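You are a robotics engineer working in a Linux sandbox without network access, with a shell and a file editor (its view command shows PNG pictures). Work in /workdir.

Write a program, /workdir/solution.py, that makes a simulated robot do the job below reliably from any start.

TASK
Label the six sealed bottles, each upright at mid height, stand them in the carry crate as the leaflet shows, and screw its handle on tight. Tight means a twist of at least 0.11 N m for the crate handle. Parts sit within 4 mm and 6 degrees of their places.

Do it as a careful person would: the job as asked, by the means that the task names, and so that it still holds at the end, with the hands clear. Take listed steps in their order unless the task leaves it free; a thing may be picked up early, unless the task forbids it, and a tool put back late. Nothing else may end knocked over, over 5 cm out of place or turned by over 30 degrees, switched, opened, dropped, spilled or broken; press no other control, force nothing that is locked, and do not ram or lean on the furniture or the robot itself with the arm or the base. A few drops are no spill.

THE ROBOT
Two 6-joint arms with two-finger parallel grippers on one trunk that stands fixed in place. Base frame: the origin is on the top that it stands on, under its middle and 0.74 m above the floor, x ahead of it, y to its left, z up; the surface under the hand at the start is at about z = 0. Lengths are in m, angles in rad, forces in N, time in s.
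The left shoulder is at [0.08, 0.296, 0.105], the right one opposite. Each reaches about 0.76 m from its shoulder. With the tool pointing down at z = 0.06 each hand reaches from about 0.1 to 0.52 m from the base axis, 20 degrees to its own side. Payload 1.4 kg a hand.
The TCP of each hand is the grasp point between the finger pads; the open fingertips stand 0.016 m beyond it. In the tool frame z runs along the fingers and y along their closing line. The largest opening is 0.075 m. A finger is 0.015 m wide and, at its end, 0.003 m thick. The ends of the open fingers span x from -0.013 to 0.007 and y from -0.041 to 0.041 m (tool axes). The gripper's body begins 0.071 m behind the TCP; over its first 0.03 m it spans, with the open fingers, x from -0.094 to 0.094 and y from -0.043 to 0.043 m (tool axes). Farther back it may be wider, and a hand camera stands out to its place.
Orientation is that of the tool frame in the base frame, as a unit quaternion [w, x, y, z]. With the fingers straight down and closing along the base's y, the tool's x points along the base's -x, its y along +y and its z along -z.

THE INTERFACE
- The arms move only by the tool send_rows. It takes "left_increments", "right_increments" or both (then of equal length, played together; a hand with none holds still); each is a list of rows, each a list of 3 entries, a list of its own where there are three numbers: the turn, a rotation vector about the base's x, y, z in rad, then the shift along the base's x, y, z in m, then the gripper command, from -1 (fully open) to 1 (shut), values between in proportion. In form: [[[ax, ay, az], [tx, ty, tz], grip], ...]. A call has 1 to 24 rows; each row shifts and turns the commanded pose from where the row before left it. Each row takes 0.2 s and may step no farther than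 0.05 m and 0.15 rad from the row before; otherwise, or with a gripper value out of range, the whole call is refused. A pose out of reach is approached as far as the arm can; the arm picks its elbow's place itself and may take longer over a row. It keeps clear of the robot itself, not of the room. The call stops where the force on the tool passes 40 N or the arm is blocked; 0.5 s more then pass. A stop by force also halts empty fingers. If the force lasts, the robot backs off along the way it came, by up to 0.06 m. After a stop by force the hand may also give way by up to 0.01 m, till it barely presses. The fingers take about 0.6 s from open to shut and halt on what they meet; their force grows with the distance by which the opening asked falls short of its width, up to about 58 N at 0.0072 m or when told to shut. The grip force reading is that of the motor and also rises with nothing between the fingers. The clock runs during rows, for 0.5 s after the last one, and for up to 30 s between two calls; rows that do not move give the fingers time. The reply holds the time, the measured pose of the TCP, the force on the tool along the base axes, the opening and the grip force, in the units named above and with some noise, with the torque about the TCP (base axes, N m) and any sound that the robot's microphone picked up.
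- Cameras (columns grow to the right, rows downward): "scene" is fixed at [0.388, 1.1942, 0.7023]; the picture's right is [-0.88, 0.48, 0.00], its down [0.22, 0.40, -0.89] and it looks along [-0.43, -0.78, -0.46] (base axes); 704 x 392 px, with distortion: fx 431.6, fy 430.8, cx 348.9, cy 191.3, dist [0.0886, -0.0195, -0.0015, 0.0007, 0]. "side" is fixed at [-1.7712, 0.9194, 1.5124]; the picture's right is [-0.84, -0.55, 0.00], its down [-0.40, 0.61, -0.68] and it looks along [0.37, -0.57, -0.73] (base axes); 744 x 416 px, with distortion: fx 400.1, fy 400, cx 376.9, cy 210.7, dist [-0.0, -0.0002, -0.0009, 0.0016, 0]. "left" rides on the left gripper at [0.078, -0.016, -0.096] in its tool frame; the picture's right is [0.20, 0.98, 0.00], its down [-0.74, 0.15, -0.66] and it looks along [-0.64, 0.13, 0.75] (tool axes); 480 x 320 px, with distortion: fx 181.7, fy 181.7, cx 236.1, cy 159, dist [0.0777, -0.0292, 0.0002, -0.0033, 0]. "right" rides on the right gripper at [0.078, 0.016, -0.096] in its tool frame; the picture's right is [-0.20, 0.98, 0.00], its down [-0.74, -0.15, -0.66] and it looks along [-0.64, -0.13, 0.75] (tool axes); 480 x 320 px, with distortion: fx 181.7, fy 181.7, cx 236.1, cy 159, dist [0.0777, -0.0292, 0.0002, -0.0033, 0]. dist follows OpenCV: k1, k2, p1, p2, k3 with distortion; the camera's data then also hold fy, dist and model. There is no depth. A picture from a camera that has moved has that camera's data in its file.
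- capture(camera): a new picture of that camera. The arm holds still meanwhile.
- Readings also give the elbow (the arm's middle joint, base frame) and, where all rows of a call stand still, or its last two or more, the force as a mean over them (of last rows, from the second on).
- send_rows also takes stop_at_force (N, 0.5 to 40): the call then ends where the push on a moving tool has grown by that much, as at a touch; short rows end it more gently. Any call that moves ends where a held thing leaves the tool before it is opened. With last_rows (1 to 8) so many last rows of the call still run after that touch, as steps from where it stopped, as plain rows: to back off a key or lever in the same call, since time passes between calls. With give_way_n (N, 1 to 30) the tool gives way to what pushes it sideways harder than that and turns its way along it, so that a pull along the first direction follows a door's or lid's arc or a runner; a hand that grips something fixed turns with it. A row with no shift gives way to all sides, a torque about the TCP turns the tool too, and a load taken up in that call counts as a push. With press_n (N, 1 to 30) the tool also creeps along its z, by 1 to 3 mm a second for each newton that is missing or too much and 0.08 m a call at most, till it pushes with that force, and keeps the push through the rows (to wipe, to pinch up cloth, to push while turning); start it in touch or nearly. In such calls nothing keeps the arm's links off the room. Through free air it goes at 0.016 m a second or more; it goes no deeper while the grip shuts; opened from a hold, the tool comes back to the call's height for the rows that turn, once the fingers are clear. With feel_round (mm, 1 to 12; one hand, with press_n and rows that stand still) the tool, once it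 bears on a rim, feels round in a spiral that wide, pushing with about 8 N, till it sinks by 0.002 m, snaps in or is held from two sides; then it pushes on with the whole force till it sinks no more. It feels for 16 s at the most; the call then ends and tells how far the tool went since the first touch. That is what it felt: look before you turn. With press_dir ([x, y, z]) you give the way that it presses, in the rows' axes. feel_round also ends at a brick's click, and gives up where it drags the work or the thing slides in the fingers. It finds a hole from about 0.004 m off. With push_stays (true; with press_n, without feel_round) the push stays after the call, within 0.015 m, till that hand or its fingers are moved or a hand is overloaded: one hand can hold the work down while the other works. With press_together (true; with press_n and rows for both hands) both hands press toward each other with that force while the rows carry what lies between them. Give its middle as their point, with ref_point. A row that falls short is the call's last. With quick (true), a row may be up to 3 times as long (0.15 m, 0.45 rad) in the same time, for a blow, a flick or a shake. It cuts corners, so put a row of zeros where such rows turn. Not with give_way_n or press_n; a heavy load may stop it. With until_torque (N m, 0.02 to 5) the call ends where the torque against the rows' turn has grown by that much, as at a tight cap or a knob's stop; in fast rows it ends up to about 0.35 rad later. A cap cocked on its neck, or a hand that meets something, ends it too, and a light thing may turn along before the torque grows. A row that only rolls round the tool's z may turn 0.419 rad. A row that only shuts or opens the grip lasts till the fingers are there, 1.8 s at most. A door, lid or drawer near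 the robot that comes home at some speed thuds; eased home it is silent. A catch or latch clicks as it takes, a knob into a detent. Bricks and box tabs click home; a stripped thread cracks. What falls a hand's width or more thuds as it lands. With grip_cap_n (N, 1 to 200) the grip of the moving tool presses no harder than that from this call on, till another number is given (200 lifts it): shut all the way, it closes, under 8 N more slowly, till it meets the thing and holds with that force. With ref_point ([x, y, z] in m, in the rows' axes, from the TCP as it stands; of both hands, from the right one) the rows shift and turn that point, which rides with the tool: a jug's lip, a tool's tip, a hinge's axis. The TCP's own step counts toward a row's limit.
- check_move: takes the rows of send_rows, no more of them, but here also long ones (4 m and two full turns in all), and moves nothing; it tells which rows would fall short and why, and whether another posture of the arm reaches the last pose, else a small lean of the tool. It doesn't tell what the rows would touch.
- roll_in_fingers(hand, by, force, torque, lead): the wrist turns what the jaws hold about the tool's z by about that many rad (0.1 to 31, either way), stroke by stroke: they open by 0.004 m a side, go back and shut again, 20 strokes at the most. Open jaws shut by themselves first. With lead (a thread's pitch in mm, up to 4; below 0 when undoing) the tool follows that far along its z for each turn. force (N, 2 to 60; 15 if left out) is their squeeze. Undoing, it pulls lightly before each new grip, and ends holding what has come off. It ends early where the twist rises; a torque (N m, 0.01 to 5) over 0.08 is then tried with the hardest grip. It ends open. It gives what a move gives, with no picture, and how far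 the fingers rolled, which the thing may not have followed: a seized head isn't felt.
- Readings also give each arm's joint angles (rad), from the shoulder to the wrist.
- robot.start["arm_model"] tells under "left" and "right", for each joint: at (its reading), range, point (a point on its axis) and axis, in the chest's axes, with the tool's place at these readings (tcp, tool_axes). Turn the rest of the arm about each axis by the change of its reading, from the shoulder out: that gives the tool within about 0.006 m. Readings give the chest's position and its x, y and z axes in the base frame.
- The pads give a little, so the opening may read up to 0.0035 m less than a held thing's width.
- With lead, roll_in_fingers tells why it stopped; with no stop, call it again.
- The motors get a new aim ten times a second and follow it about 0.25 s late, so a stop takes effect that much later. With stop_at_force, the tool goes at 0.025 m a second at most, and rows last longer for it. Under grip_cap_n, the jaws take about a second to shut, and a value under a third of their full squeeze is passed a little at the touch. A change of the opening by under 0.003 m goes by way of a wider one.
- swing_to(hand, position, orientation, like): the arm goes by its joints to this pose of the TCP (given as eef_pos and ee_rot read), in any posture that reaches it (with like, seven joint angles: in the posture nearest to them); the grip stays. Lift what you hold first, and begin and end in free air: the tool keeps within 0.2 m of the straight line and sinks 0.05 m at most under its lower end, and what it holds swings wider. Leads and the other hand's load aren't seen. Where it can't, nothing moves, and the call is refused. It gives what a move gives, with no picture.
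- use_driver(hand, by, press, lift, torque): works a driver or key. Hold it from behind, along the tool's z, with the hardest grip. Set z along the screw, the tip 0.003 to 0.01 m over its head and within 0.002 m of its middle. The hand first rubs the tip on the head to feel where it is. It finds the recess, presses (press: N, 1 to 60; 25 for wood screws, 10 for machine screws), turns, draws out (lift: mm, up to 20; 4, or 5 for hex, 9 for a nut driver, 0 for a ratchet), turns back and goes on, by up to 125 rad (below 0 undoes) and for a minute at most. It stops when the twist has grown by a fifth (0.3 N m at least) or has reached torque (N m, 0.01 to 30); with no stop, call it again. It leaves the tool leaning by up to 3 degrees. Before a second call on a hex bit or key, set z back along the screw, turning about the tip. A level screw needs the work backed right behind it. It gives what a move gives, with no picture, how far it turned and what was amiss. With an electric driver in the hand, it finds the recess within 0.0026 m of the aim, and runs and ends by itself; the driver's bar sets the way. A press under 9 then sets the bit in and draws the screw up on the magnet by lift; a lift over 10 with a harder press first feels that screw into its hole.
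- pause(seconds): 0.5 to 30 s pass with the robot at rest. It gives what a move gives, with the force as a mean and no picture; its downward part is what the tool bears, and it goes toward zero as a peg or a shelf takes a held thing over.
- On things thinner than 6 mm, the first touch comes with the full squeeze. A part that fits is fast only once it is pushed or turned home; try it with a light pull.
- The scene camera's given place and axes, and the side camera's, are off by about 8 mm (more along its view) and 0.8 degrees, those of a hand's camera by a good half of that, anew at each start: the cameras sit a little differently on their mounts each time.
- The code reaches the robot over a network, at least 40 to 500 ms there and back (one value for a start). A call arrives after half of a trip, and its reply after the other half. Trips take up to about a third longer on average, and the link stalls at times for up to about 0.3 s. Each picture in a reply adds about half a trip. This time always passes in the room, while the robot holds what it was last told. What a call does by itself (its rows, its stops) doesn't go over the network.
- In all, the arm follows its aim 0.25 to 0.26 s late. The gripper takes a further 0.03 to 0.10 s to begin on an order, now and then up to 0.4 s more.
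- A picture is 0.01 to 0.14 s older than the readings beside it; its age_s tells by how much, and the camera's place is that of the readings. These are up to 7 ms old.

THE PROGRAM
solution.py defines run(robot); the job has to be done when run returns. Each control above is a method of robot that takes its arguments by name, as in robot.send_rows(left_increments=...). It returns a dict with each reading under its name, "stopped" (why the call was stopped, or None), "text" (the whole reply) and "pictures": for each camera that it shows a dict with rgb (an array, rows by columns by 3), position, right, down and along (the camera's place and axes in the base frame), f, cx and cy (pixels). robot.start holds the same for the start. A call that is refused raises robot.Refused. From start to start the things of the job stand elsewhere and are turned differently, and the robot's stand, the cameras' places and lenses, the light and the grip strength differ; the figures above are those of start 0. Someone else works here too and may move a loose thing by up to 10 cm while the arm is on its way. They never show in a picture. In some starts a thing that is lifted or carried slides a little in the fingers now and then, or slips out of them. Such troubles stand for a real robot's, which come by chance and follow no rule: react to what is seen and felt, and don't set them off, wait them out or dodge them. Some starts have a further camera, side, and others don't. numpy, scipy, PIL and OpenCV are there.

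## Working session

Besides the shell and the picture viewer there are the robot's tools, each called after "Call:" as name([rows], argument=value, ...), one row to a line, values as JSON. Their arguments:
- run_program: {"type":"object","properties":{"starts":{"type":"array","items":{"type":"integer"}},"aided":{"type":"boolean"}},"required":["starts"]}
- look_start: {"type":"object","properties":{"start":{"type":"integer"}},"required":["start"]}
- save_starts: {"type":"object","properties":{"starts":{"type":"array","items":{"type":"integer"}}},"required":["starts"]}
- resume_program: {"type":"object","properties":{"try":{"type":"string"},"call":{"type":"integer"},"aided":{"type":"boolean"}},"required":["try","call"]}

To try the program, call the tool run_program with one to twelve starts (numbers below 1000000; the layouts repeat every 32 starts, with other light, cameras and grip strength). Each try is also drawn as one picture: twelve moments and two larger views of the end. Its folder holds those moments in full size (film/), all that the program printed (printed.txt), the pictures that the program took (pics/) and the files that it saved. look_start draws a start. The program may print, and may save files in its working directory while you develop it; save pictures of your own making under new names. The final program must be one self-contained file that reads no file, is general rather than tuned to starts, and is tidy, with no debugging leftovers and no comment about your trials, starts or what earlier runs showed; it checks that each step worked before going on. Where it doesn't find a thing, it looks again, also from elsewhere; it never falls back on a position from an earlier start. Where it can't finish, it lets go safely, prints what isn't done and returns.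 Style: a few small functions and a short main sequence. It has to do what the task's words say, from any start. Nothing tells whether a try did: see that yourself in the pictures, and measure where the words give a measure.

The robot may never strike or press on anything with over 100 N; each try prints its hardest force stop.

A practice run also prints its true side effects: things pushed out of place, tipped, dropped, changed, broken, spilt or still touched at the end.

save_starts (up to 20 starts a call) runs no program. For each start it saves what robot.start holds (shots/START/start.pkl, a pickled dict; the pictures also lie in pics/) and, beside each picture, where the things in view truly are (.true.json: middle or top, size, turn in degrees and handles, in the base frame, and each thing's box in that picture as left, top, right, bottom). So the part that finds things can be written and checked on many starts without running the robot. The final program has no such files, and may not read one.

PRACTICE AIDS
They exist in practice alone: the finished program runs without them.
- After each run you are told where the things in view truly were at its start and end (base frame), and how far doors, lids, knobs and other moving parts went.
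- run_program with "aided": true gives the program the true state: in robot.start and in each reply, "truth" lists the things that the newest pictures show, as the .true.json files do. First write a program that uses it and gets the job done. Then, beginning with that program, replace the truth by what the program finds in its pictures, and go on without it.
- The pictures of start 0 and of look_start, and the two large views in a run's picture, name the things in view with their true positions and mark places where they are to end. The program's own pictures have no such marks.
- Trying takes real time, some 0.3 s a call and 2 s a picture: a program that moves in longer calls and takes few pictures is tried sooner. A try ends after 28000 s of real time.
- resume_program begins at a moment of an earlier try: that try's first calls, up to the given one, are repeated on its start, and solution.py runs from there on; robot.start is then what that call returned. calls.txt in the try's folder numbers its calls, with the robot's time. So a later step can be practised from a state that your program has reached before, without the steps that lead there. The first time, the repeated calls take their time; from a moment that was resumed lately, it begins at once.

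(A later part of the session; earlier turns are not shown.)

```bash
cd /workdir; cat src/e_motion.py src/i_fallen.py
```

```text
# ---------------------------------------------------------------- planning

ARM_BALLS = [np.array([[0, 0, z, 42] for z in (60, 120, 180, 250)]) * MM,
             np.array([[0, 0, 0, 45]] + [[-60, 0, z, 34] for z in (20, 70, 120, 170, 220)]) * MM,
             np.array([[0, 0, 0, 40], [-55, 0, 74, 40], [0, 0, 74, 37]]) * MM]
PALM_BALLS = np.array([[-44, 0, -100, 33], [-44, 0, -135, 33], [86, -17, -104, 18]]
                      + [[x, y, -78, 17] for x in (-80, -55, -30, -5) for y in (-32, 0, 32)]
                      + [[x, -12, -115, 11] for x in (0, 20, 40, 60)]) * MM
FINGER_BALLS = np.array([[4, 2, 14, 2], [-6, 2, 12, 2], [3, 3, 4, 3], [-11, 3, 2, 3], [2, 4, -9, 4], [-19, 4, -9, 4],
                         [0, 7, -24, 7], [-30, 6, -24, 6], [-2, 10, -40, 10], [-25, 10, -40, 10], [-48, 8, -42, 8],
                         [-4, 13, -56, 13], [-35, 13, -58, 13], [-75, 12, -60, 12]]) * MM
LOAD_BALLS = {BOTTLE: np.vstack([[[0, 0, z, 26] for z in (26, 45, 65, 85, 103)], np.c_[ring(19, 6, 8)[:, :3], [7] * 8]]) * MM,
              HANDLE: np.array([[0, 0, z, 8] for z in range(6, 140, 16)] + [[22, 0, 147, 10], [-22, 0, 147, 10]]) * MM,
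              LABEL: np.array([[0, -16, -4, 6], [0, 16, -4, 6]]) * MM,
              CRADLE: np.array([[-66, y, 9, 6] for y in (-27, 0, 27)]) * MM}
TRUNK = Thing(Shape([cylinder(54, (0, 45)), cylinder(40, (45, 110)), Solid((-160, 24), (-28, 28), (110, 900))]), np.eye(4))
PEDESTAL = Thing(Shape([cylinder(55, (0, 150)), slab(38, 102, (0, 6))]), shift(*BASE))
# The robot keeps its own hand out of this larger room round the pedestal.
GUARDED = Thing(Shape([cylinder(68, (0, 113)), slab(42, 106, (0, 51))]), shift(*BASE))
HAND = len(PALM_BALLS) + 2 * len(FINGER_BALLS)
SKYLINE = 0.18
HIGHWAY = ik(tool_pose(polar(0, 0.28, 0.34), 0, 42 * DEG))
SPARE = 0.06
AMPLE = 0.014


def hand_balls(gap, load=None):
    """Balls (x, y, z, radius in tool axes) that cover the hand and what it holds."""
    balls = [PALM_BALLS] + [(FINGER_BALLS + [0, gap / 2, 0, 0]) * [1, s, 1, 1] for s in SIGNS]
    if load is not None:
        balls.append(np.c_[apply(load.pose, LOAD_BALLS[load.shape][:, :3]), LOAD_BALLS[load.shape][:, 3]])
    return np.vstack(balls)


def clearances(arm, postures, balls, things):
    """Per posture, the room round arm and hand, and the hand's height over the table."""
    sets = ARM_BALLS + [balls]
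    centres = [s[:, :3] @ np.swapaxes(T[:, :3, :3], 1, 2) + T[:, None, :3, 3]
               for s, T in zip(sets, arm.frames(postures))]
    points, radii = np.concatenate(centres, 1), np.vstack(sets)[:, 3]
    hand, low, high = centres[-1], points.min((0, 1)) - 0.16, points.max((0, 1)) + 0.16
    room = [(t.distance(points) - radii).min(1) for t in [TRUNK] + things
            if t is TRUNK or ((low < t.place) & (t.place < high))[:2].all()]
    room.append((PEDESTAL.distance(hand) - balls[:, 3]).min(1))
    room.append((GUARDED.distance(hand[:, :HAND]) - balls[:HAND, 3]).min(1))
    room.append((np.linalg.norm(hand[:, :, None] - centres[0][:, None], axis=3) - balls[:, 3:] - 0.036).min((1, 2)))
    return np.min(room, 0), (hand[..., 2] - balls[:, 3]).min(1)


def between(a, b, step=0.04):
    return np.linspace(a, b, int(abs(b - a).max() / step) + 2)


def straight(A, B, step=0.01):
    """Poses along a straight move from A to B, without A."""
    move, swing = step_between(A, B)
    n = int(max(np.linalg.norm(move) / step, np.linalg.norm(swing) / (10 * step))) + 1
    return [about(A[:3, 3], twist(t * np.r_[move, swing])) @ A for t in np.arange(1, n + 1) / n]


def leant(T, angle, point=None):
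    """A pose swung about a point, so that whatever hangs down moves away from the arm's base."""
    point = T[:3, 3] if point is None else point
    return about(point, turn(2, bearing(point)) @ turn(1, -angle) @ turn(2, -bearing(point))) @ T


def room_for(arm, legs, things):
    """The least room round legs of (poses, opening, load); below zero if one is out of reach."""
    if not all(arm.reaches(*poses) for poses, _, _ in legs):
        return -1.0
    return min(clearances(arm, [arm.joints(T) for T in poses], hand_balls(gap, load), things)[0].min()
               for poses, gap, load in legs)


def swept(arm, legs):
    """The balls (x, y, z, radius) that cover arm and hand along legs."""
    return np.vstack([np.zeros((0, 4))] + [
        np.c_[apply(T, balls[:, :3]), balls[:, 3]] for poses, gap, load in legs
        for balls, link in zip(ARM_BALLS + [hand_balls(gap, load)], arm.frames([arm.joints(P) for P in poses])) for T in link])


def in_way(arm, legs, things, room=AMPLE):
    """Those of some things that leave less than some room round legs, the worst first."""
    balls = swept(arm, legs)
    left = {thing: (thing.distance(balls[:, :3]) - balls[:, 3]).min() for thing in things}
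    return sorted((thing for thing in things if left[thing] < room), key=left.get)


def choose(arm, plans, things, least=0.004):
    """The first plan with ample room, else the roomiest that has the least room, else None."""
    best = None
    for plan in plans:
        plan.room = min(room_for(arm, plan.legs, things), AMPLE)
        if plan.room > least:
            best, least = plan, plan.room
            if least == AMPLE:
                break
    return best


def way_up(arm, start, is_free):
    """Postures from start to the height at which the arm can swing round; a random tree finds the gaps."""
    rng, paths = np.random.default_rng(0), [[start]]
    for attempt in range(500):
        path = paths[-1]
        top = HIGHWAY - arm.offsets + [min(path[-1][0], 70 * DEG), 0, 0, 0, 0, 0]
        if is_free(path[-1], top):
            return path + [top]
        paths.sort(key=lambda path: arm.tool(path[-1])[2, 3])
        for _ in range(4):
            path = paths[int(len(paths) * rng.random() ** 0.5)] if attempt > 20 else [start]
            T = shift(*rng.normal(0, 0.025, 2), rng.uniform(0, 0.05)) @ arm.tool(path[-1])
            T = about(T[:3, 3], turn(2, rng.normal(0, 0.15))) @ T
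            vias = (arm.joints(leant(T, angle)) for angle in np.arange(rng.uniform(-0.1, 0.15), 0.4, 0.04))
            via = next((q for q in vias if joint_room(q) > SPARE), None)
            if via is not None and is_free(path[-1], via):
                paths.append(path + [via])
                break
    return None


def route(arm, goal, things):
    """Joint waypoints to a goal that keep clear, and high over the table where they can."""
    start, load = arm.aim, arm.load
    ends, balls = np.array([start, goal]), hand_balls(arm.gap, load)
    hangs = load is not None and load.shape is BOTTLE and load.pose[2, 2] < -0.4
    end_room = np.min(clearances(arm, ends, balls, things), 0)

    def is_free(a, b, floor=0.0):
        postures = between(a, b)
        room, height = clearances(arm, postures, balls, things)
        wanted = np.minimum(margin, (end_room - 0.002 + 0.04 * abs(postures[:, None] - ends).max(2)).min(1))
        upright = not hangs or (arm.tool(postures) @ load.pose)[:, 2, 2].min() > 0.68
        return upright and (np.minimum(room, height) >= wanted).all() and height.min() > floor

    for margin in (0.022, 0.013, 0.006):
        if is_free(start, goal, SKYLINE * (np.linalg.norm(step_between(*fk(ends))[0]) > 0.12)):
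            return [goal]
        out, back = way_up(arm, start, is_free), way_up(arm, goal, is_free)
        if out and back:
            path, short = out + back[::-1], [0]
            while short[-1] < len(path) - 1:
                here = short[-1]
                short.append(next(k for k in range(len(path) - 1, here, -1) if k == here + 1 or is_free(
                    path[here], path[k], SKYLINE * (here < len(out) <= k))))
            return [path[k] for k in short[1:]]
    raise Setback("no free way")


# --------------------------------------------------------------------- arm

OPEN = 0.075
SHIVER = np.array([12, 28, -30, 22, 18, 16]) * 0.001


class Arm:
    """One arm. Postures are joint readings; poses are true ones once offsets and base hold its errors."""

    def __init__(self, robot, hand):
        self.robot, self.hand, self.side = robot, hand, SIDE[hand]
        self.offsets, self.base, self.mount, self.gain, self.load = np.zeros(6), np.eye(4), MOUNT, 1.0, None
        self.read(robot.start)
        self.aim, self.jaws = self.q, 1 - 2 * min(self.gap, OPEN) / OPEN

    def read(self, reply):
        w, x, y, z = reply[self.hand + "_ee_rot"]
        T = shift(*reply[self.hand + "_eef_pos"]) @ twist(np.r_[0, 0, 0, Rotation.from_quat([x, y, z, w]).as_rotvec()])
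        self.q, self.gap = ik(T, self.side), reply[self.hand + "_finger_gap"]
        self.grip_force = reply[self.hand + "_gripper_force"]

    def frames(self, postures):
        return [self.base @ T for T in link_frames(postures + self.offsets, self.side)]

    def tool(self, postures):
        return self.frames(postures)[-1]

    @property
    def pose(self):
        return self.tool(self.q)

    @property
    def target(self):
        return self.tool(self.aim)

    def joints(self, T):
        return ik(inv(self.base) @ T, self.side) - self.offsets

    def reaches(self, *poses):
        return all(joint_room(self.joints(T)) > SPARE for T in poses)

    def eased(self, T, point=None, most=30 * DEG):
        """The pose, leant outward as little as the joints demand."""
        leaning = (leant(T, angle, point) for angle in np.arange(0, most + 1e-6, 2 * DEG))
        return next((P for P in leaning if joint_room(self.joints(P)) > 1.3 * SPARE), leant(T, most, point))

    def play(self, postures, **options):
        """Send one row per posture. Gives the reason if the robot stopped short."""
        postures = np.array(postures)
        if joint_room(postures).min() < min(0.005, joint_room(self.aim)):
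            raise Setback("out of reach")
        for k in range(0, len(postures), 24):
            part = np.vstack([self.aim, postures[k:k + 24]])
            poses = fk(part, self.side)
            rows = [[swing.tolist(), move.tolist(), self.jaws] for move, swing in map(step_between, poses, poses[1:])]
            try:
                reply = self.robot.send_rows(**{self.hand + "_increments": rows}, **options)
            except self.robot.Refused as refusal:
                raise Setback(f"a move was refused: {refusal}")
            self.read(reply)
            self.aim = part[-1]
            if reply["stopped"] or "out of reach" in reply["text"]:
                self.aim = self.q
                return reply["stopped"] or "out of reach"
        return None

    def spaced(self, waypoints, step=0.04):
        """Postures along joint waypoints, close enough together for one row each."""
        postures, a = [], self.aim
        for b in waypoints:
            poses = fk(np.linspace(a, b, 9), self.side)
            size = max(max(np.linalg.norm(move) / step, np.linalg.norm(swing) / min(0.135, 8 * step))
                       for move, swing in map(step_between, poses, poses[1:]))
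            postures += list(np.linspace(a, b, int(8 * size) + 2)[1:])
            a = b
        return postures

    def follow(self, waypoints, step=0.04):
        stopped = self.play(self.spaced(waypoints, step))
        if stopped:
            raise Setback(stopped)

    def glide(self, *poses, step=0.02):
        """Move in straight lines through poses."""
        legs = zip((self.target,) + poses, poses)
        self.follow([self.joints(T) for A, B in legs for T in straight(A, B, step)], 1.3 * step)

    def creep(self, T):
        """Glide to a pose close by, then take up the lag that friction leaves."""
        self.glide(T, step=0.005)
        self.play([self.aim + np.clip(self.aim - self.q, -0.02, 0.02)] * 2)

    def travel(self, T, things):
        if joint_room(self.joints(T)) < 0.01:
            raise Setback("out of reach")
        self.follow(route(self, self.joints(T), things))

    def settle(self, T, within=0.0012, tries=3):
        """Come to rest exactly at a nearby pose; a dying shiver undoes the joints' friction."""
        q = self.joints(T)
        for _ in range(tries):
            lead = [self.joints(P) for P in straight(self.target, T, 0.015)]
            stopped = self.play(lead + [q + SHIVER * (1 - k / 10) * (-1) ** k for k in range(11)])
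            if stopped:
                raise Setback(stopped)
            miss = np.linalg.norm(step_between(self.pose, T)[0])
            if miss > 0.025:
                raise Setback("something is in the way")
            self.aim = self.q
            if miss < within and abs(self.q - q).max() < 0.01:
                break

    def sink(self, hover, depth):
        """Lower the tool gently from a pose. Tells how far it really got."""
        self.play([self.joints(shift(z=-t * depth) @ hover) + 0.15 * SHIVER * (-1) ** k
                   for k, t in enumerate(np.minimum(np.arange(1, 11) / 7, 1))] + [self.joints(shift(z=-depth) @ hover)])
        return hover[2, 3] - self.pose[2, 3]

    def open(self, gap):
        self.jaws, self.load = 1 - 2 * min(gap / OPEN, 1), None
        self.play([self.aim] * 2)

    def squeeze(self, force):
        self.jaws = 1.0
        self.play([self.aim], grip_cap_n=force)

    def take(self, load, width, force, way, step=0.008):
        """Shut the fingers, check that they hold something of that width, and lift it along a way."""
        load.way, load.gap, load.first = [self.target, *way], self.gap, load.pose
        self.squeeze(force)
        self.play([self.aim] * 3)
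        if abs(self.gap - width) > 0.004:
            raise Setback("the grip missed")
        self.load, load.width = load, self.gap
        self.glide(*way, step=step)

    def look(self):
        view = View(self.robot.capture(camera=self.hand)["pictures"][self.hand], self.gap, self.gain)
        view.place(self.tool(view.q), self.mount)
        return view

    def rise(self, height):
        """Lift the hand straight up, leaning it outward as the arm's joints demand."""
        T = self.target
        frame = shift(*T[:3, 3]) @ turn(2, heading(T[:2, 3] - BASE * [1, self.side]))
        self.follow([self.joints(shift(z=t * (height - T[2, 3])) @ frame @ turn(1, -t * 32 * DEG) @ inv(frame) @ T)
                     for t in np.arange(1, 7) / 6])
# ----------------------------------------------------------- fallen labels

LABEL_LENGTH, PINCH = 0.04, 0.058
PINCH_PITCHES = np.array([5, 15, 25, -5]) * DEG
TURNOVER = 120 * DEG


def fallen(spot, yaw, glue_down=True):
    """A label that lies on the table."""
    return Thing(LABEL, on_table(*spot[:2], yaw) @ (shift(z=0.008) if glue_down else shift(z=0.0005) @ turn(1, np.pi)))


def fit_fallen(view, *guesses):
    """Move labels onto a picture's edges; they may lie aslant. Gives the best pose and the share of its edges found."""
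    return max((fit_edges([view], [(LABEL, np.eye(4))], lambda x: about(label.middle, twist(x)) @ label.pose, np.zeros(6),
                          [0.01, 0.01, 0.006, 0.2, 0.2, 0.2], (9, 6, 4, 3, 2, 1.5, 1.5)) for label in guesses),
               key=lambda fit: fit[1])


def read_label(view, near, emblem):
    """Find how a fallen label lies. Its emblem tells where its top is; if none shows, the glue is up."""
    steps = MM * lattice((-60, 60, 4), (-60, 60, 4), (0, 0, 1))
    paper = sample(view.hues["white"] * view.clear, view.project(near + steps[:, None] + patch((-16, 16), (-16, 16)))).mean(1)
    if paper.max() < 0.6:
        raise Setback("a fallen label is out of sight")
    spot = near + steps[np.argmax(paper - 3 * np.linalg.norm(steps, axis=1))]
    (down, _), (up, _) = (fit_fallen(view, *(fallen(spot, yaw, side) for yaw in HALF_TURN[::3])) for side in (True, False))
    poses = np.array([down @ on_table(x * MM, y * MM, yaw * DEG) for x, y, yaw in lattice((-3, 3, 0.6), (-3, 3, 0.6), (0, 270, 90))])
    likeness = emblems(view, poses) @ emblem
    glue_down = likeness.max() > 0.45
    pose = poses[likeness.argmax()] if glue_down else up
    return fallen(pose[:3, 3], heading(pose[:3, 1]) - np.pi / 2, glue_down)


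def inspect_label(arm, table, label, bench):
    poses = (arm.eased(tool_pose(label.place + [0, 0, height], bearing(label.place) + aside, 10 * DEG))
             for height in (0.06, 0.09) for aside in ASIDE)
    plan = plan_with_room(arm, table, (Plan(pose=T, legs=[([T], OPEN, None)]) for T in poses), [label], bench)
    if plan:
        label.pose, label.confirmed = read_label(go_to(arm, table, plan.pose, OPEN), label.place, table.emblem).pose, True


def pinch_plan(arm, label, quarters, pitch):
    """Pinch a label where it stands off the table: by its arched ends if the glue is down, else by its raised edges.

    An odd number of quarter turns takes it the other way, for which the fingertips must all but touch the table.
    """
    yaw = heading(label.pose[:3, 1]) + (quarters - label.upright) * np.pi / 2
    over, width = (0.0025, 0.0005)[quarters % 2], (LABEL_GAP, LABEL_LENGTH)[(quarters + label.upright) % 2]
    grip = tool_pose([*label.place[:2], over + 0.004 * np.cos(pitch) + 0.007 * abs(np.sin(pitch))], yaw, pitch) @ shift(z=-0.012)
    ready, hover = arm.eased(shift(z=0.05) @ grip), shift(z=0.012) @ grip
    return Plan(label=label, pitch=pitch, over=over, width=width, ready=ready, hover=hover, load=as_load(label, grip),
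                legs=[([ready, hover, grip], PINCH, None)])


def pinch_label(arm, table, plan):
    label = plan.label
    pose, hits = fit_fallen(go_to(arm, table, plan.ready, PINCH), label)
    if hits < 0.35:
        raise Setback("a fallen label is not where it was")
    move = level_part(pose @ inv(label.pose), label.middle)
    hover = move @ plan.hover
    arm.settle(hover)
    depth = arm.sink(hover, 0.024)
    arm.settle(hover)
    arm.creep(shift(z=plan.over - depth) @ hover)
    arm.take(plan.load, plan.width, 5, [hover, arm.eased(move @ plan.ready)], 0.005)
    table.strays.remove(label)


def onward_picks(arm, label, bottle):
    """The pinches with which a label can go onto a lying bottle or, if its glue is up, be turned over."""
    if label.upright:
        picks = (pinch_plan(arm, label, 2, pitch) for pitch in PINCH_PITCHES)
        return (pick for pick in picks if room_for(arm, drop_plan(bottle, pick.load, 0).legs, []) > 0)
    return (pinch_plan(arm, label, quarters, pitch) for pitch in np.array([43, -38, 35, -32]) * DEG for quarters in (0, 2))


def shifting_plans(arm, table, label, bottle):
    """Ways to lay a fallen label on a free spot, turned so that it can be taken onward from there."""
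    fixed = table.things(label, *table.loose())
    picks = [pinch_plan(arm, label, quarters, pitch) for pitch in PINCH_PITCHES for quarters in range(4)]
    picks = [pick for pick in picks if room_for(arm, pick.legs, fixed) > -0.004]
    picks = [pick for pick in picks if pick.over > 0.002] or picks
    for spot, aside in product(free_spots(arm, table, [label, *table.loose()])[:150:5], (95, -95, 0, 180)):
        goal = fallen(spot, bearing(spot) + aside * DEG, label.upright)
        onward = choose(arm, onward_picks(arm, goal, bottle), fixed + [bottle])
        for pick in picks if onward else ():
            place = goal.pose @ inv(pick.load.pose)
            hover = arm.eased(shift(z=0.05) @ place)
            yield Plan(pick=pick, goal=goal, place=place, hover=hover, legs=pick.legs + onward.legs + [([hover, place], PINCH, None)])


def shift_label(arm, table, plan):
    pinch_label(arm, table, plan.pick)
    slip = check_load(arm, go_to(arm, table, plan.hover))
    arm.settle(shift(z=0.006) @ plan.place @ slip, 0.002)
    arm.open(PINCH)
    plan.goal.confirmed = True
    table.strays.append(plan.goal)
    arm.glide(plan.hover, step=0.012)


def turnover_plans(arm, table, pick):
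    """Places to let go of a label with the hand swung so far that it falls on its other side."""
    last = pick.pitch - np.sign(pick.pitch) * TURNOVER
    for spot, aside in product(free_spots(arm, table, [pick.label, *table.loose()])[:200:4], (112, -112, 128, -128, 50, -50, 30, -30, 0)):
        pose = tool_pose(spot + [0, 0, 0.105 * (abs(last) - 32 * DEG)], bearing(spot) + aside * DEG, last)
        yield Plan(spot=spot, pose=pose, legs=[([pose], PINCH, None)])


def turn_over(arm, table, pick, bench):
    plan = plan_with_room(arm, table, turnover_plans(arm, table, pick), [pick.label], bench + pick.legs)
    if plan:
        pinch_label(arm, table, pick)
        arm.travel(plan.pose, table.things())
        arm.open(PINCH)
        table.strays.append(fallen(plan.spot, 0))


def stray_step(arm, table, bottle, bench):
    """Do the next piece of getting a fallen label onto the bottle in the cradle. Tells whether there was one."""
    label, lying = table.strays[0], bottle or lying_in(table.cradle)
    if not label.confirmed:
        inspect_label(arm, table, label, bench)
        return True
    pick = choose(arm, onward_picks(arm, label, lying), table.things(label) + [lying])
    if pick is None:
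        plan = plan_with_room(arm, table, shifting_plans(arm, table, label, lying), [label], bench)
        if plan:
            shift_label(arm, table, plan)
    elif not label.upright:
        turn_over(arm, table, pick, bench)
    elif bottle:
        plan = plan_with_room(arm, table, [drop_plan(bottle, pick.load, 0)], [bottle, table.cradle], bench + pick.legs)
        if plan:
            pinch_label(arm, table, pick)
            set_label(arm, table, bottle, plan)
    else:
        return False
    return True
```

```bash
cd /workdir; cat src/k_crate.py; cat src/d_search.py
```

```text
# ------------------------------------------------------------------- crate

CRATE_PITCH = 15
# A bottle's way into a cell: its bottom's shift toward the side it leans to and its height (mm), its lean (degrees).
ENTRY = [(-5, 74, 15), (-5, 54, 15), (-5, 45, 15), (-5, 39, 15), (4, 35, 15), (3, 27, 8), (1, 17, 4), (0, 8, 2), (0, 0, 0)]
# How far (mm) the hand may trail each of the later ones before the bottle counts as stuck.
TRAIL = (7, 7, 7.5, 11, 13, 13, 11)
RETRIES = np.array([[0, 0], [0, 4], [0, -4], [-7, 0], [7, 0], [-5, 6], [-5, -6], [5, 6], [5, -6]]) * MM


def row_of(table, colour):
    """The numbers of the cells for a colour. Amber takes the row toward the robot, unless a row is begun."""
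    begun = [(table.cell_of(b) < 3) == (b.colour == "amber") for b in table.bottles if table.cell_of(b) is not None]
    amber_first = begun[0] if begun else table.crate.pose[0, 1] < 0
    return range(3) if amber_first == (colour == "amber") else range(3, 6)


def grip_yaw(table, bottle):
    """From where to grip a standing bottle so that its label looks outward when the hand faces the crate."""
    cell = table.crate.pose @ CELLS[row_of(table, bottle.colour)[1]]
    return bearing(cell[:3, 3]) + heading(bottle.pose[:3, 0]) - heading(cell[:3, 0])


def way_in(arm, cell, side, load):
    """The tool's poses for the ENTRY into a cell; the low edge of the leaning bottom finds the opening."""
    frame = shift(*cell[:3, 3]) @ turn(2, side)
    upright = inv(frame) @ cell @ inv(load.pose)
    return [arm.eased(frame @ shift(s * MM, 0, z * MM) @ turn(1, lean * DEG) @ upright,
                      apply(frame, [0, 0, max(z * MM, 0.03)]), 4 * DEG) for s, z, lean in ENTRY]


def entry_plan(arm, cell, pitch, aside, side):
    """Bring a bottle to a cell from a side; its grip has a pitch and is turned aside from facing the cell."""
    cap = apply(cell, [0, 0, CAP_HEIGHT])
    load = as_load(Thing(BOTTLE, cell), tool_pose(cap, bearing(cap) + aside, pitch))
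    path = way_in(arm, cell, side, load)
    look = arm.eased(shift(0.07 * np.cos(side), 0.07 * np.sin(side)) @ path[0])
    clear = arm.eased(path[-1] @ shift(z=-0.045))
    return Plan(cell=cell, side=side, look=look, load=load,
                legs=[([look], CAP_GAP, load), (path[::2], CAP_GAP, None), ([path[-1], clear], 0.042, None)])


def open_sides(table, cell):
    """The directions in which no crated bottle stands beside a cell, those toward the arm first."""
    gaps = np.array([b.place - cell[:3, 3] for b in table.crated()] + [[1, 1, 0]])[:, :2]
    for side in bearing(cell[:3, 3]) + np.pi + ASIDE * 1.25:
        lane = np.outer(np.arange(0, 0.1, 0.01), [np.cos(side), np.sin(side)])
        if np.linalg.norm(gaps[:, None] - lane, axis=2).min() > 0.054:
            yield side


def crate_plans(arm, table, bottles, number):
    """Ways to take one of some standing bottles to a cell with its label outward."""
    cell, fixed = table.crate.pose @ CELLS[number], table.things(table.crate, *table.loose())
    for pitch, aside in product((CRATE_PITCH, 19, 24), ASIDE[:7] * 0.75):
        entries = (entry_plan(arm, cell, pitch * DEG, aside, side) for side in open_sides(table, cell))
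        for entry in islice((e for e in entries if room_for(arm, e.legs, fixed) > 0.005), 2):
            for bottle in bottles:
                pick = pick_plan(arm, bottle, bottle.pose @ inv(entry.load.pose))
                if arm.reaches(pick.ready, pick.grip, pick.lifted):
                    yield Plan(pick=pick, entry=entry, number=number, legs=pick.legs + entry.legs)


def lower_in(arm, path):
    """Go down a way in with a light shiver. If the bottle sticks, go back up and tell so."""
    for k, trail in enumerate(TRAIL, 1):
        poses = straight(path[k - 1], path[k], 0.002)
        arm.play([arm.joints(T) + 0.3 * SHIVER * (-1) ** n for n, T in enumerate(poses)] + [arm.joints(path[k])])
        if arm.pose[2, 3] - path[k][2, 3] > trail * MM:
            arm.glide(*path[k - 1::-1], step=0.006)
            return False
    return True


def put_in_crate(arm, table, plan):
    bottle, entry = plan.pick.bottle, plan.entry
    for attempt, offset in enumerate(RETRIES):
        if attempt % 3 == 0:
            if attempt:
                arm.glide(entry.look, step=0.01)
            view = arm.look() if attempt else go_to(arm, table, entry.look, None, bottle)
            if set_down_if_slid(arm, table, view):
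                return
            cell = table.crate.pose @ CELLS[plan.number]
            cell = locate_crate(arm, view, table) @ cell
        path = way_in(arm, shift(*apply(turn(2, entry.side), [*offset, 0])) @ cell, entry.side, arm.load)
        arm.glide(path[0], step=0.01)
        arm.settle(path[1], 0.001)
        if lower_in(arm, path[1:]):
            break
    else:
        arm.glide(path[0], entry.look, step=0.01)
        raise Setback("the bottle does not go into its cell")
    arm.glide(shift(z=-0.003) @ path[-1], step=0.004)
    bottle.pose = table.crate.pose @ CELLS[plan.number]
    arm.open(0.042)
    arm.glide(arm.eased(path[-1] @ shift(z=-0.045)), step=0.01)


def locate_crate(arm, view, table):
    """Locate the crate together with the bottles in it."""
    crated = table.crated()
    others = table.things(table.crate, arm.load.thing, *crated)
    move = locate(arm, view, table.crate, others, [(CRATE, np.eye(4))] + [(BOTTLE, cell) for cell in crated.values()])
    for bottle, cell in crated.items():
        bottle.pose = table.crate.pose @ cell
    return move


def crating_step(arm, table):
    """Do the next piece of filling the crate, far cells first. Tells whether there was one."""
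    taken = [table.cell_of(b) for b in table.bottles]
    empty = [n for n in range(6) if n not in taken]
    if not empty:
        return False
    number = max(empty, key=lambda n: reach((table.crate.pose @ CELLS[n])[:3, 3]))
    bottles = [b for b in table.loose() if number in row_of(table, b.colour)]
    bottles.sort(key=lambda b: np.linalg.norm(b.middle - table.crate.place))
    blocked = []
    for plan in crate_plans(arm, table, [b for b in bottles if b.upright and b.spin_known], number):
        if room_for(arm, plan.pick.legs, table.things(*table.loose())) > 0.002:
            plan.in_way = in_way(arm, plan.legs, [b for b in table.loose() if b is not plan.pick.bottle], 0.007)
            if not plan.in_way:
                pick_up(arm, table, plan.pick)
                put_in_crate(arm, table, plan)
                return True
            blocked.append(plan)
    plan = min(blocked, key=lambda p: len(p.in_way), default=Plan(in_way=[], legs=[]))
    if not move_bottle(arm, table, plan.in_way + bottles, plan.legs):
        raise Setback("no bottle can be got at")
    return True
# ------------------------------------------------------------------ search

HUES = ("white", "dark", "wood", "red", "amber", "green", "table")
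CELL = 0.004
GRID = np.array([-0.2, -0.4]) + CELL * np.stack(np.meshgrid(np.arange(240), np.arange(340)), -1)
ABOVE = np.array([0, 1e-6, 5.0])
HALF_TURN, FULL_TURN = np.arange(0, 180, 5) * DEG, np.arange(0, 360, 6) * DEG


def hue_maps(image):
    """Per pixel, how much it has of each of the HUES."""
    h, s, v = np.moveaxis(cv2.cvtColor(image, cv2.COLOR_RGB2HSV), -1, 0)
    table = (abs(h - 208) < 20) & (s > 0.14) & (v > 75)
    maps = [(s < 0.13) & (v > 115),
            np.clip((150 - v) / 85, 0, 1) * (s < 0.35) * ~table,
            (abs(h - 29) < 11) & (abs(s - 0.4) < 0.2) & (v > 70),
            (abs(h - 184) > 166) & (s > 0.42) & (v > 70),
            (0.6 * (abs(h - 46) < 22) * np.clip((s - 0.1) / 0.15, 0, 1) + 0.4 * (abs(h - 48) < 15) * (s > 0.42)) * (v > 55),
            (abs(h - 120) < 35) * np.clip((s - 0.12) / 0.16, 0, 1) * (v > 35),
            table]
    return {name: m.astype(np.float32) for name, m in zip(HUES, maps)}


def share(view, hue, points, others=()):
    """How much of what a view shows of some points has a hue."""
    seen = sample(view.hues[hue], view.project(points))[view.shows(points, others)]
    return seen.sum() / (len(seen) + 3)


class Overhead:
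    """What the views agree on in level planes, as maps seen from above."""

    def __init__(self, views):
        self.views, self.levels = views, {}

    def level(self, z):
        """Mean over the views of each hue, and of the edges as doubled angles."""
        if z not in self.levels:
            total, count = 0, 0.7
            points = np.dstack([GRID + CELL / 2, np.full(GRID.shape[:2], z)])[::2, ::2]
            for view in self.views:
                at = cv2.resize(view.project(points).astype(np.float32), None, fx=2, fy=2)
                flat, clear, *colours = (cv2.remap(image, at, None, cv2.INTER_LINEAR)
                                         for image in (view.smooth, view.clear, *view.hues.values()))
                edge = ((cv2.Sobel(flat, -1, 1, 0) + 1j * cv2.Sobel(flat, -1, 0, 1)) ** 2).mean(2)
                edge /= abs(edge) + 4000
                total, count = total + (clear > 0.9) * np.array(colours + [edge.real, edge.imag]), count + (clear > 0.9)
            self.levels[z] = dict(zip(HUES + ("cos", "sin"), (total / count).astype(np.float32)))
        return self.levels[z]

    def spread(self, layer, z, points, weights=1.0):
        """Map of the weighted mean of a layer over points that are placed at each cell."""
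        cells = (points[:, :2] / CELL).round().astype(int)
        half = abs(cells).max() + 1
        kernel = np.zeros((2 * half + 1,) * 2, np.float32)
        np.add.at(kernel, (cells[:, 1] + half, cells[:, 0] + half), weights / len(points))
        return cv2.filter2D(self.level(z)[layer], -1, kernel, borderType=cv2.BORDER_CONSTANT)

    def hue(self, name, z, x=(0, 0), y=(0, 0), yaw=0.0):
        """Map of how much of a rectangle has a hue."""
        return np.clip(self.spread(name, z, apply(turn(2, yaw), patch(x, y))), 0, 1)

    def filled(self, name, z, *rectangle):
        """The same, but the bare table showing there counts heavily against it."""
        return self.hue(name, z, *rectangle) * (1 - self.hue("table", z, *rectangle)) ** 3

    def outline(self, edges, z, yaw):
        """Map of how well a model's level edges near the height z fit."""
        edges = carried(turn(2, yaw), edges[(abs(edges[:, 2] - z) < 0.0075) & (abs(edges[:, 5]) < 0.7)])
        doubled = -unit(edges[:, 3:5]).dot([1, 1j]) ** 2
        return np.maximum(self.spread("cos", z, edges, doubled.real) + self.spread("sin", z, edges, doubled.imag), 0)


def at_place(layer, pose):
    """The value of a map at a pose."""
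    return sample(layer.astype(np.float32), (pose[:2, 3] - GRID[0, 0]) / CELL)


def peaks(top, score_at, yaws, count, near=None, far=0.67):
    """The best poses of a score map over all yaws: on the table, and no two close together."""
    maps = np.array([score_at(yaw) for yaw in yaws])
    best, found = maps.max(0) * np.minimum(top.hue("table", 0.006, (-100, 100), (-100, 100)), 0.15), []
    best *= np.linalg.norm(GRID - BASE, axis=2) < far
    if near is not None:
        best *= np.linalg.norm(GRID - near[:2], axis=2) < 0.16
    for _ in range(count):
        i, j = np.unravel_index(best.argmax(), best.shape)
        found.append(on_table(*GRID[i, j], yaws[maps[:, i, j].argmax()]))
        best[np.linalg.norm(GRID - GRID[i, j], axis=2) < 0.035] = -1
    return found


def crate_guesses(top, near=None):
    edges = CRATE.edges(ABOVE)
    return peaks(top, lambda yaw: top.outline(edges, 0.045, yaw) * (0.2 + top.hue("white", 0.03, (-80, 80), (-60, 60), yaw)),
                 HALF_TURN, 2, near)


def rack_guesses(top, near=None):
    edges = RACK.edges(ABOVE)
    edges = edges[(abs(edges[:, 0]) > 0.055) | (abs(edges[:, 1]) > 0.085)]
    return peaks(top, lambda yaw: top.outline(edges, 0.006, yaw)
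                 * (0.05 + top.hue("dark", 0.006, (-56, 56), (-84, 84), yaw))
                 * (1 - 0.6 * top.hue("table", 0.006, (-56, 56), (-84, 84), yaw))
                 * (1 - top.hue("white", 0.045, (-4, 4), (-72, 72), yaw)) ** 2
                 * np.prod([0.1 + top.hue("white", 0.045, x, (-72, 72), yaw) for x in ((-45, -21), (21, 45))], 0),
                 HALF_TURN, 3, near)


def cradle_guesses(top, near=None):
    edges = CRADLE.edges(ABOVE)
    return peaks(top, lambda yaw: (top.outline(edges, 0.006, yaw) + top.outline(edges, 0.03, yaw))
                 * top.hue("wood", 0.006, (-70, 70), (-32, 32), yaw), FULL_TURN, 2, near)


def handle_guesses(top, near=None):
    shaft = top.hue("red", 0.06) * top.hue("red", 0.09) * (0.2 + top.hue("wood", 0.03, (-8, 8), (-8, 8)))
    return peaks(top, lambda yaw: shaft * top.hue("red", 0.152, (-26, 26), (-4, 4), yaw), HALF_TURN, 2, near)


def stray_guesses(top, things, count):
    """Small white patches on the table that belong to none of the things."""
    rim = ring(0.038, 0)[:, :3]
    score = top.hue("white", 0.005, (-12, 12), (-12, 12)) * np.clip(1 - 1.5 * top.spread("white", 0.005, rim), 0, 1)
    score *= 0.5 + top.spread("table", 0.005, rim)
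    for thing in things:
        score *= thing.distance(np.dstack([GRID, np.full(score.shape, 0.005)])) > 0.008
    return [pose for pose in peaks(top, lambda _: score, [0.0], count, far=0.6) if at_place(score, pose) > 0.8]


def standing_guesses(top, colour):
    body = sum(top.filled(colour, z, (-8, 8), (-8, 8)) for z in (0.03, 0.06, 0.09)) / 3
    return peaks(top, lambda _: body * (0.1 + top.filled("dark", 0.148, (-8, 8), (-8, 8))), [0.0], 12)


def lying_at(spot, yaw):
    """The pose of a bottle that lies with its middle over a spot and its cap toward yaw."""
    return on_table(*spot[:2], yaw) @ shift(-0.0785, 0, 0.026) @ turn(1, np.pi / 2)


def lying_guesses(top, colour):
    found = peaks(top, lambda yaw: top.filled(colour, 0.03, (-68, 28), (-16, 16), yaw)
                  * top.filled("dark", 0.03, (60, 76), (-8, 8), yaw), FULL_TURN[::2], 4, far=0.55)
    return [lying_at(pose[:3, 3], heading(pose[:3, 0])) for pose in found]


def unhidden(view, things):
    """Mask of the pixels that show neither the gripper nor one of the bottles."""
    mask = view.clear.copy()
    for bottle in things:
        for rings in ([ring(0.026, 0), ring(0.026, 0.12), ring(0.016, 0.135)], [ring(0.018, 0.135), ring(0.018, 0.158)]):
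            points = apply(view.back @ bottle.pose, np.vstack(rings)[:, :3])
            if points[:, 2].min() > 0.01:
                cv2.fillConvexPoly(mask, cv2.convexHull(view.pixels(points).round().astype(np.int32)), 0)
    return mask


def bottle_evidence(views, masks, colour, poses):
    """For each pose, how well a bottle there accounts for the colours in the masks, from -1 to 1.

    A cap's top may shine, so its side that faces the camera is looked at as well.
    """
    body = MM * np.array([[[0, y, z] for z in range(15, 106, 15) for y in (-17, 0, 17)]])
    cap = MM * np.array([[[x, y, z] for y in (-11, 0, 11)] for x, z in ((12, 145), (0, 150))])
    total, count, up = np.zeros((2, len(poses))), np.full((2, len(poses)), 0.7), poses[:, :3, 2]
    for view, mask in zip(views, masks):
        aside = np.cross(up, unit(view.eye - poses[:, :3, 3] - 0.06 * up))
        axes = np.stack([np.cross(unit(aside), up), unit(aside), up], 1)
        for k, (points, hue, weight) in enumerate([(body, colour, (aside ** 2).sum(1)), (cap, "dark", 1.0)]):
            at = view.project(poses[:, None, None, :3, 3] + points @ axes[:, None])
            free = sample(mask, at).min(1)
            fit = (1.5 * sample(view.hues[hue], at) - 0.5 - 1.5 * sample(view.hues["table"], at)).max(1)
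            total[k] += weight * (free * fit).mean(1)
            count[k] += weight * free.mean(1)
    return (total / count).min(0) * 0.3 + [0.4, 0.3] @ (total / count)


def best_nearby(views, masks, bottle):
    """The bottle moved to where the colours speak for it most, and how much they do."""
    lying = not bottle.upright
    moves = (np.array(list(np.ndindex(5, 5, 3 if lying else 1))) - [2, 2, lying]) * [0.004, 0.004, 0.08]
    poses = np.array([about(bottle.middle, on_table(*m)) @ bottle.pose for m in moves])
    scores = bottle_evidence(views, masks, bottle.colour, poses) - 0.1 * lying
    return scores.max(), Thing(BOTTLE, poses[scores.argmax()], bottle.colour)


def find_bottles(top, known, likely):
    """Bottles besides the known ones, up to three of a colour, standing, lying or at one of some likely poses.

    Each one found explains its pixels away. Where the colours leave a doubt, the edges decide.
    """
    found = list(known)
    options = [Thing(BOTTLE, pose, colour) for colour in ("amber", "green")
               for pose in standing_guesses(top, colour) + lying_guesses(top, colour) + likely]
    while True:
        masks = [unhidden(view, found) for view in top.views]
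        options = [b for b in options if sum(f.colour == b.colour for f in found) < 3
                   and all(f.distance(apply(b.pose, np.outer(np.arange(0.02, 0.15, 0.01), [0, 0, 1]))).min() > 0.01 for f in found)]
        rated = sorted((best_nearby(top.views, masks, b) for b in options), key=lambda pair: -pair[0])
        if not rated or rated[0][0] < 0.15:
            return found[len(known):]
        rivals = [pair for pair in rated[:4] if pair[0] > max(0.15, rated[0][0] - 0.25)] if rated[0][0] < 0.5 else []
        found.append(max(rivals, key=lambda pair: pair[0] + fit_thing(top.views, pair[1], found)[1], default=rated[0])[1])
        options = [b for score, b in rated if score > -0.4]
```

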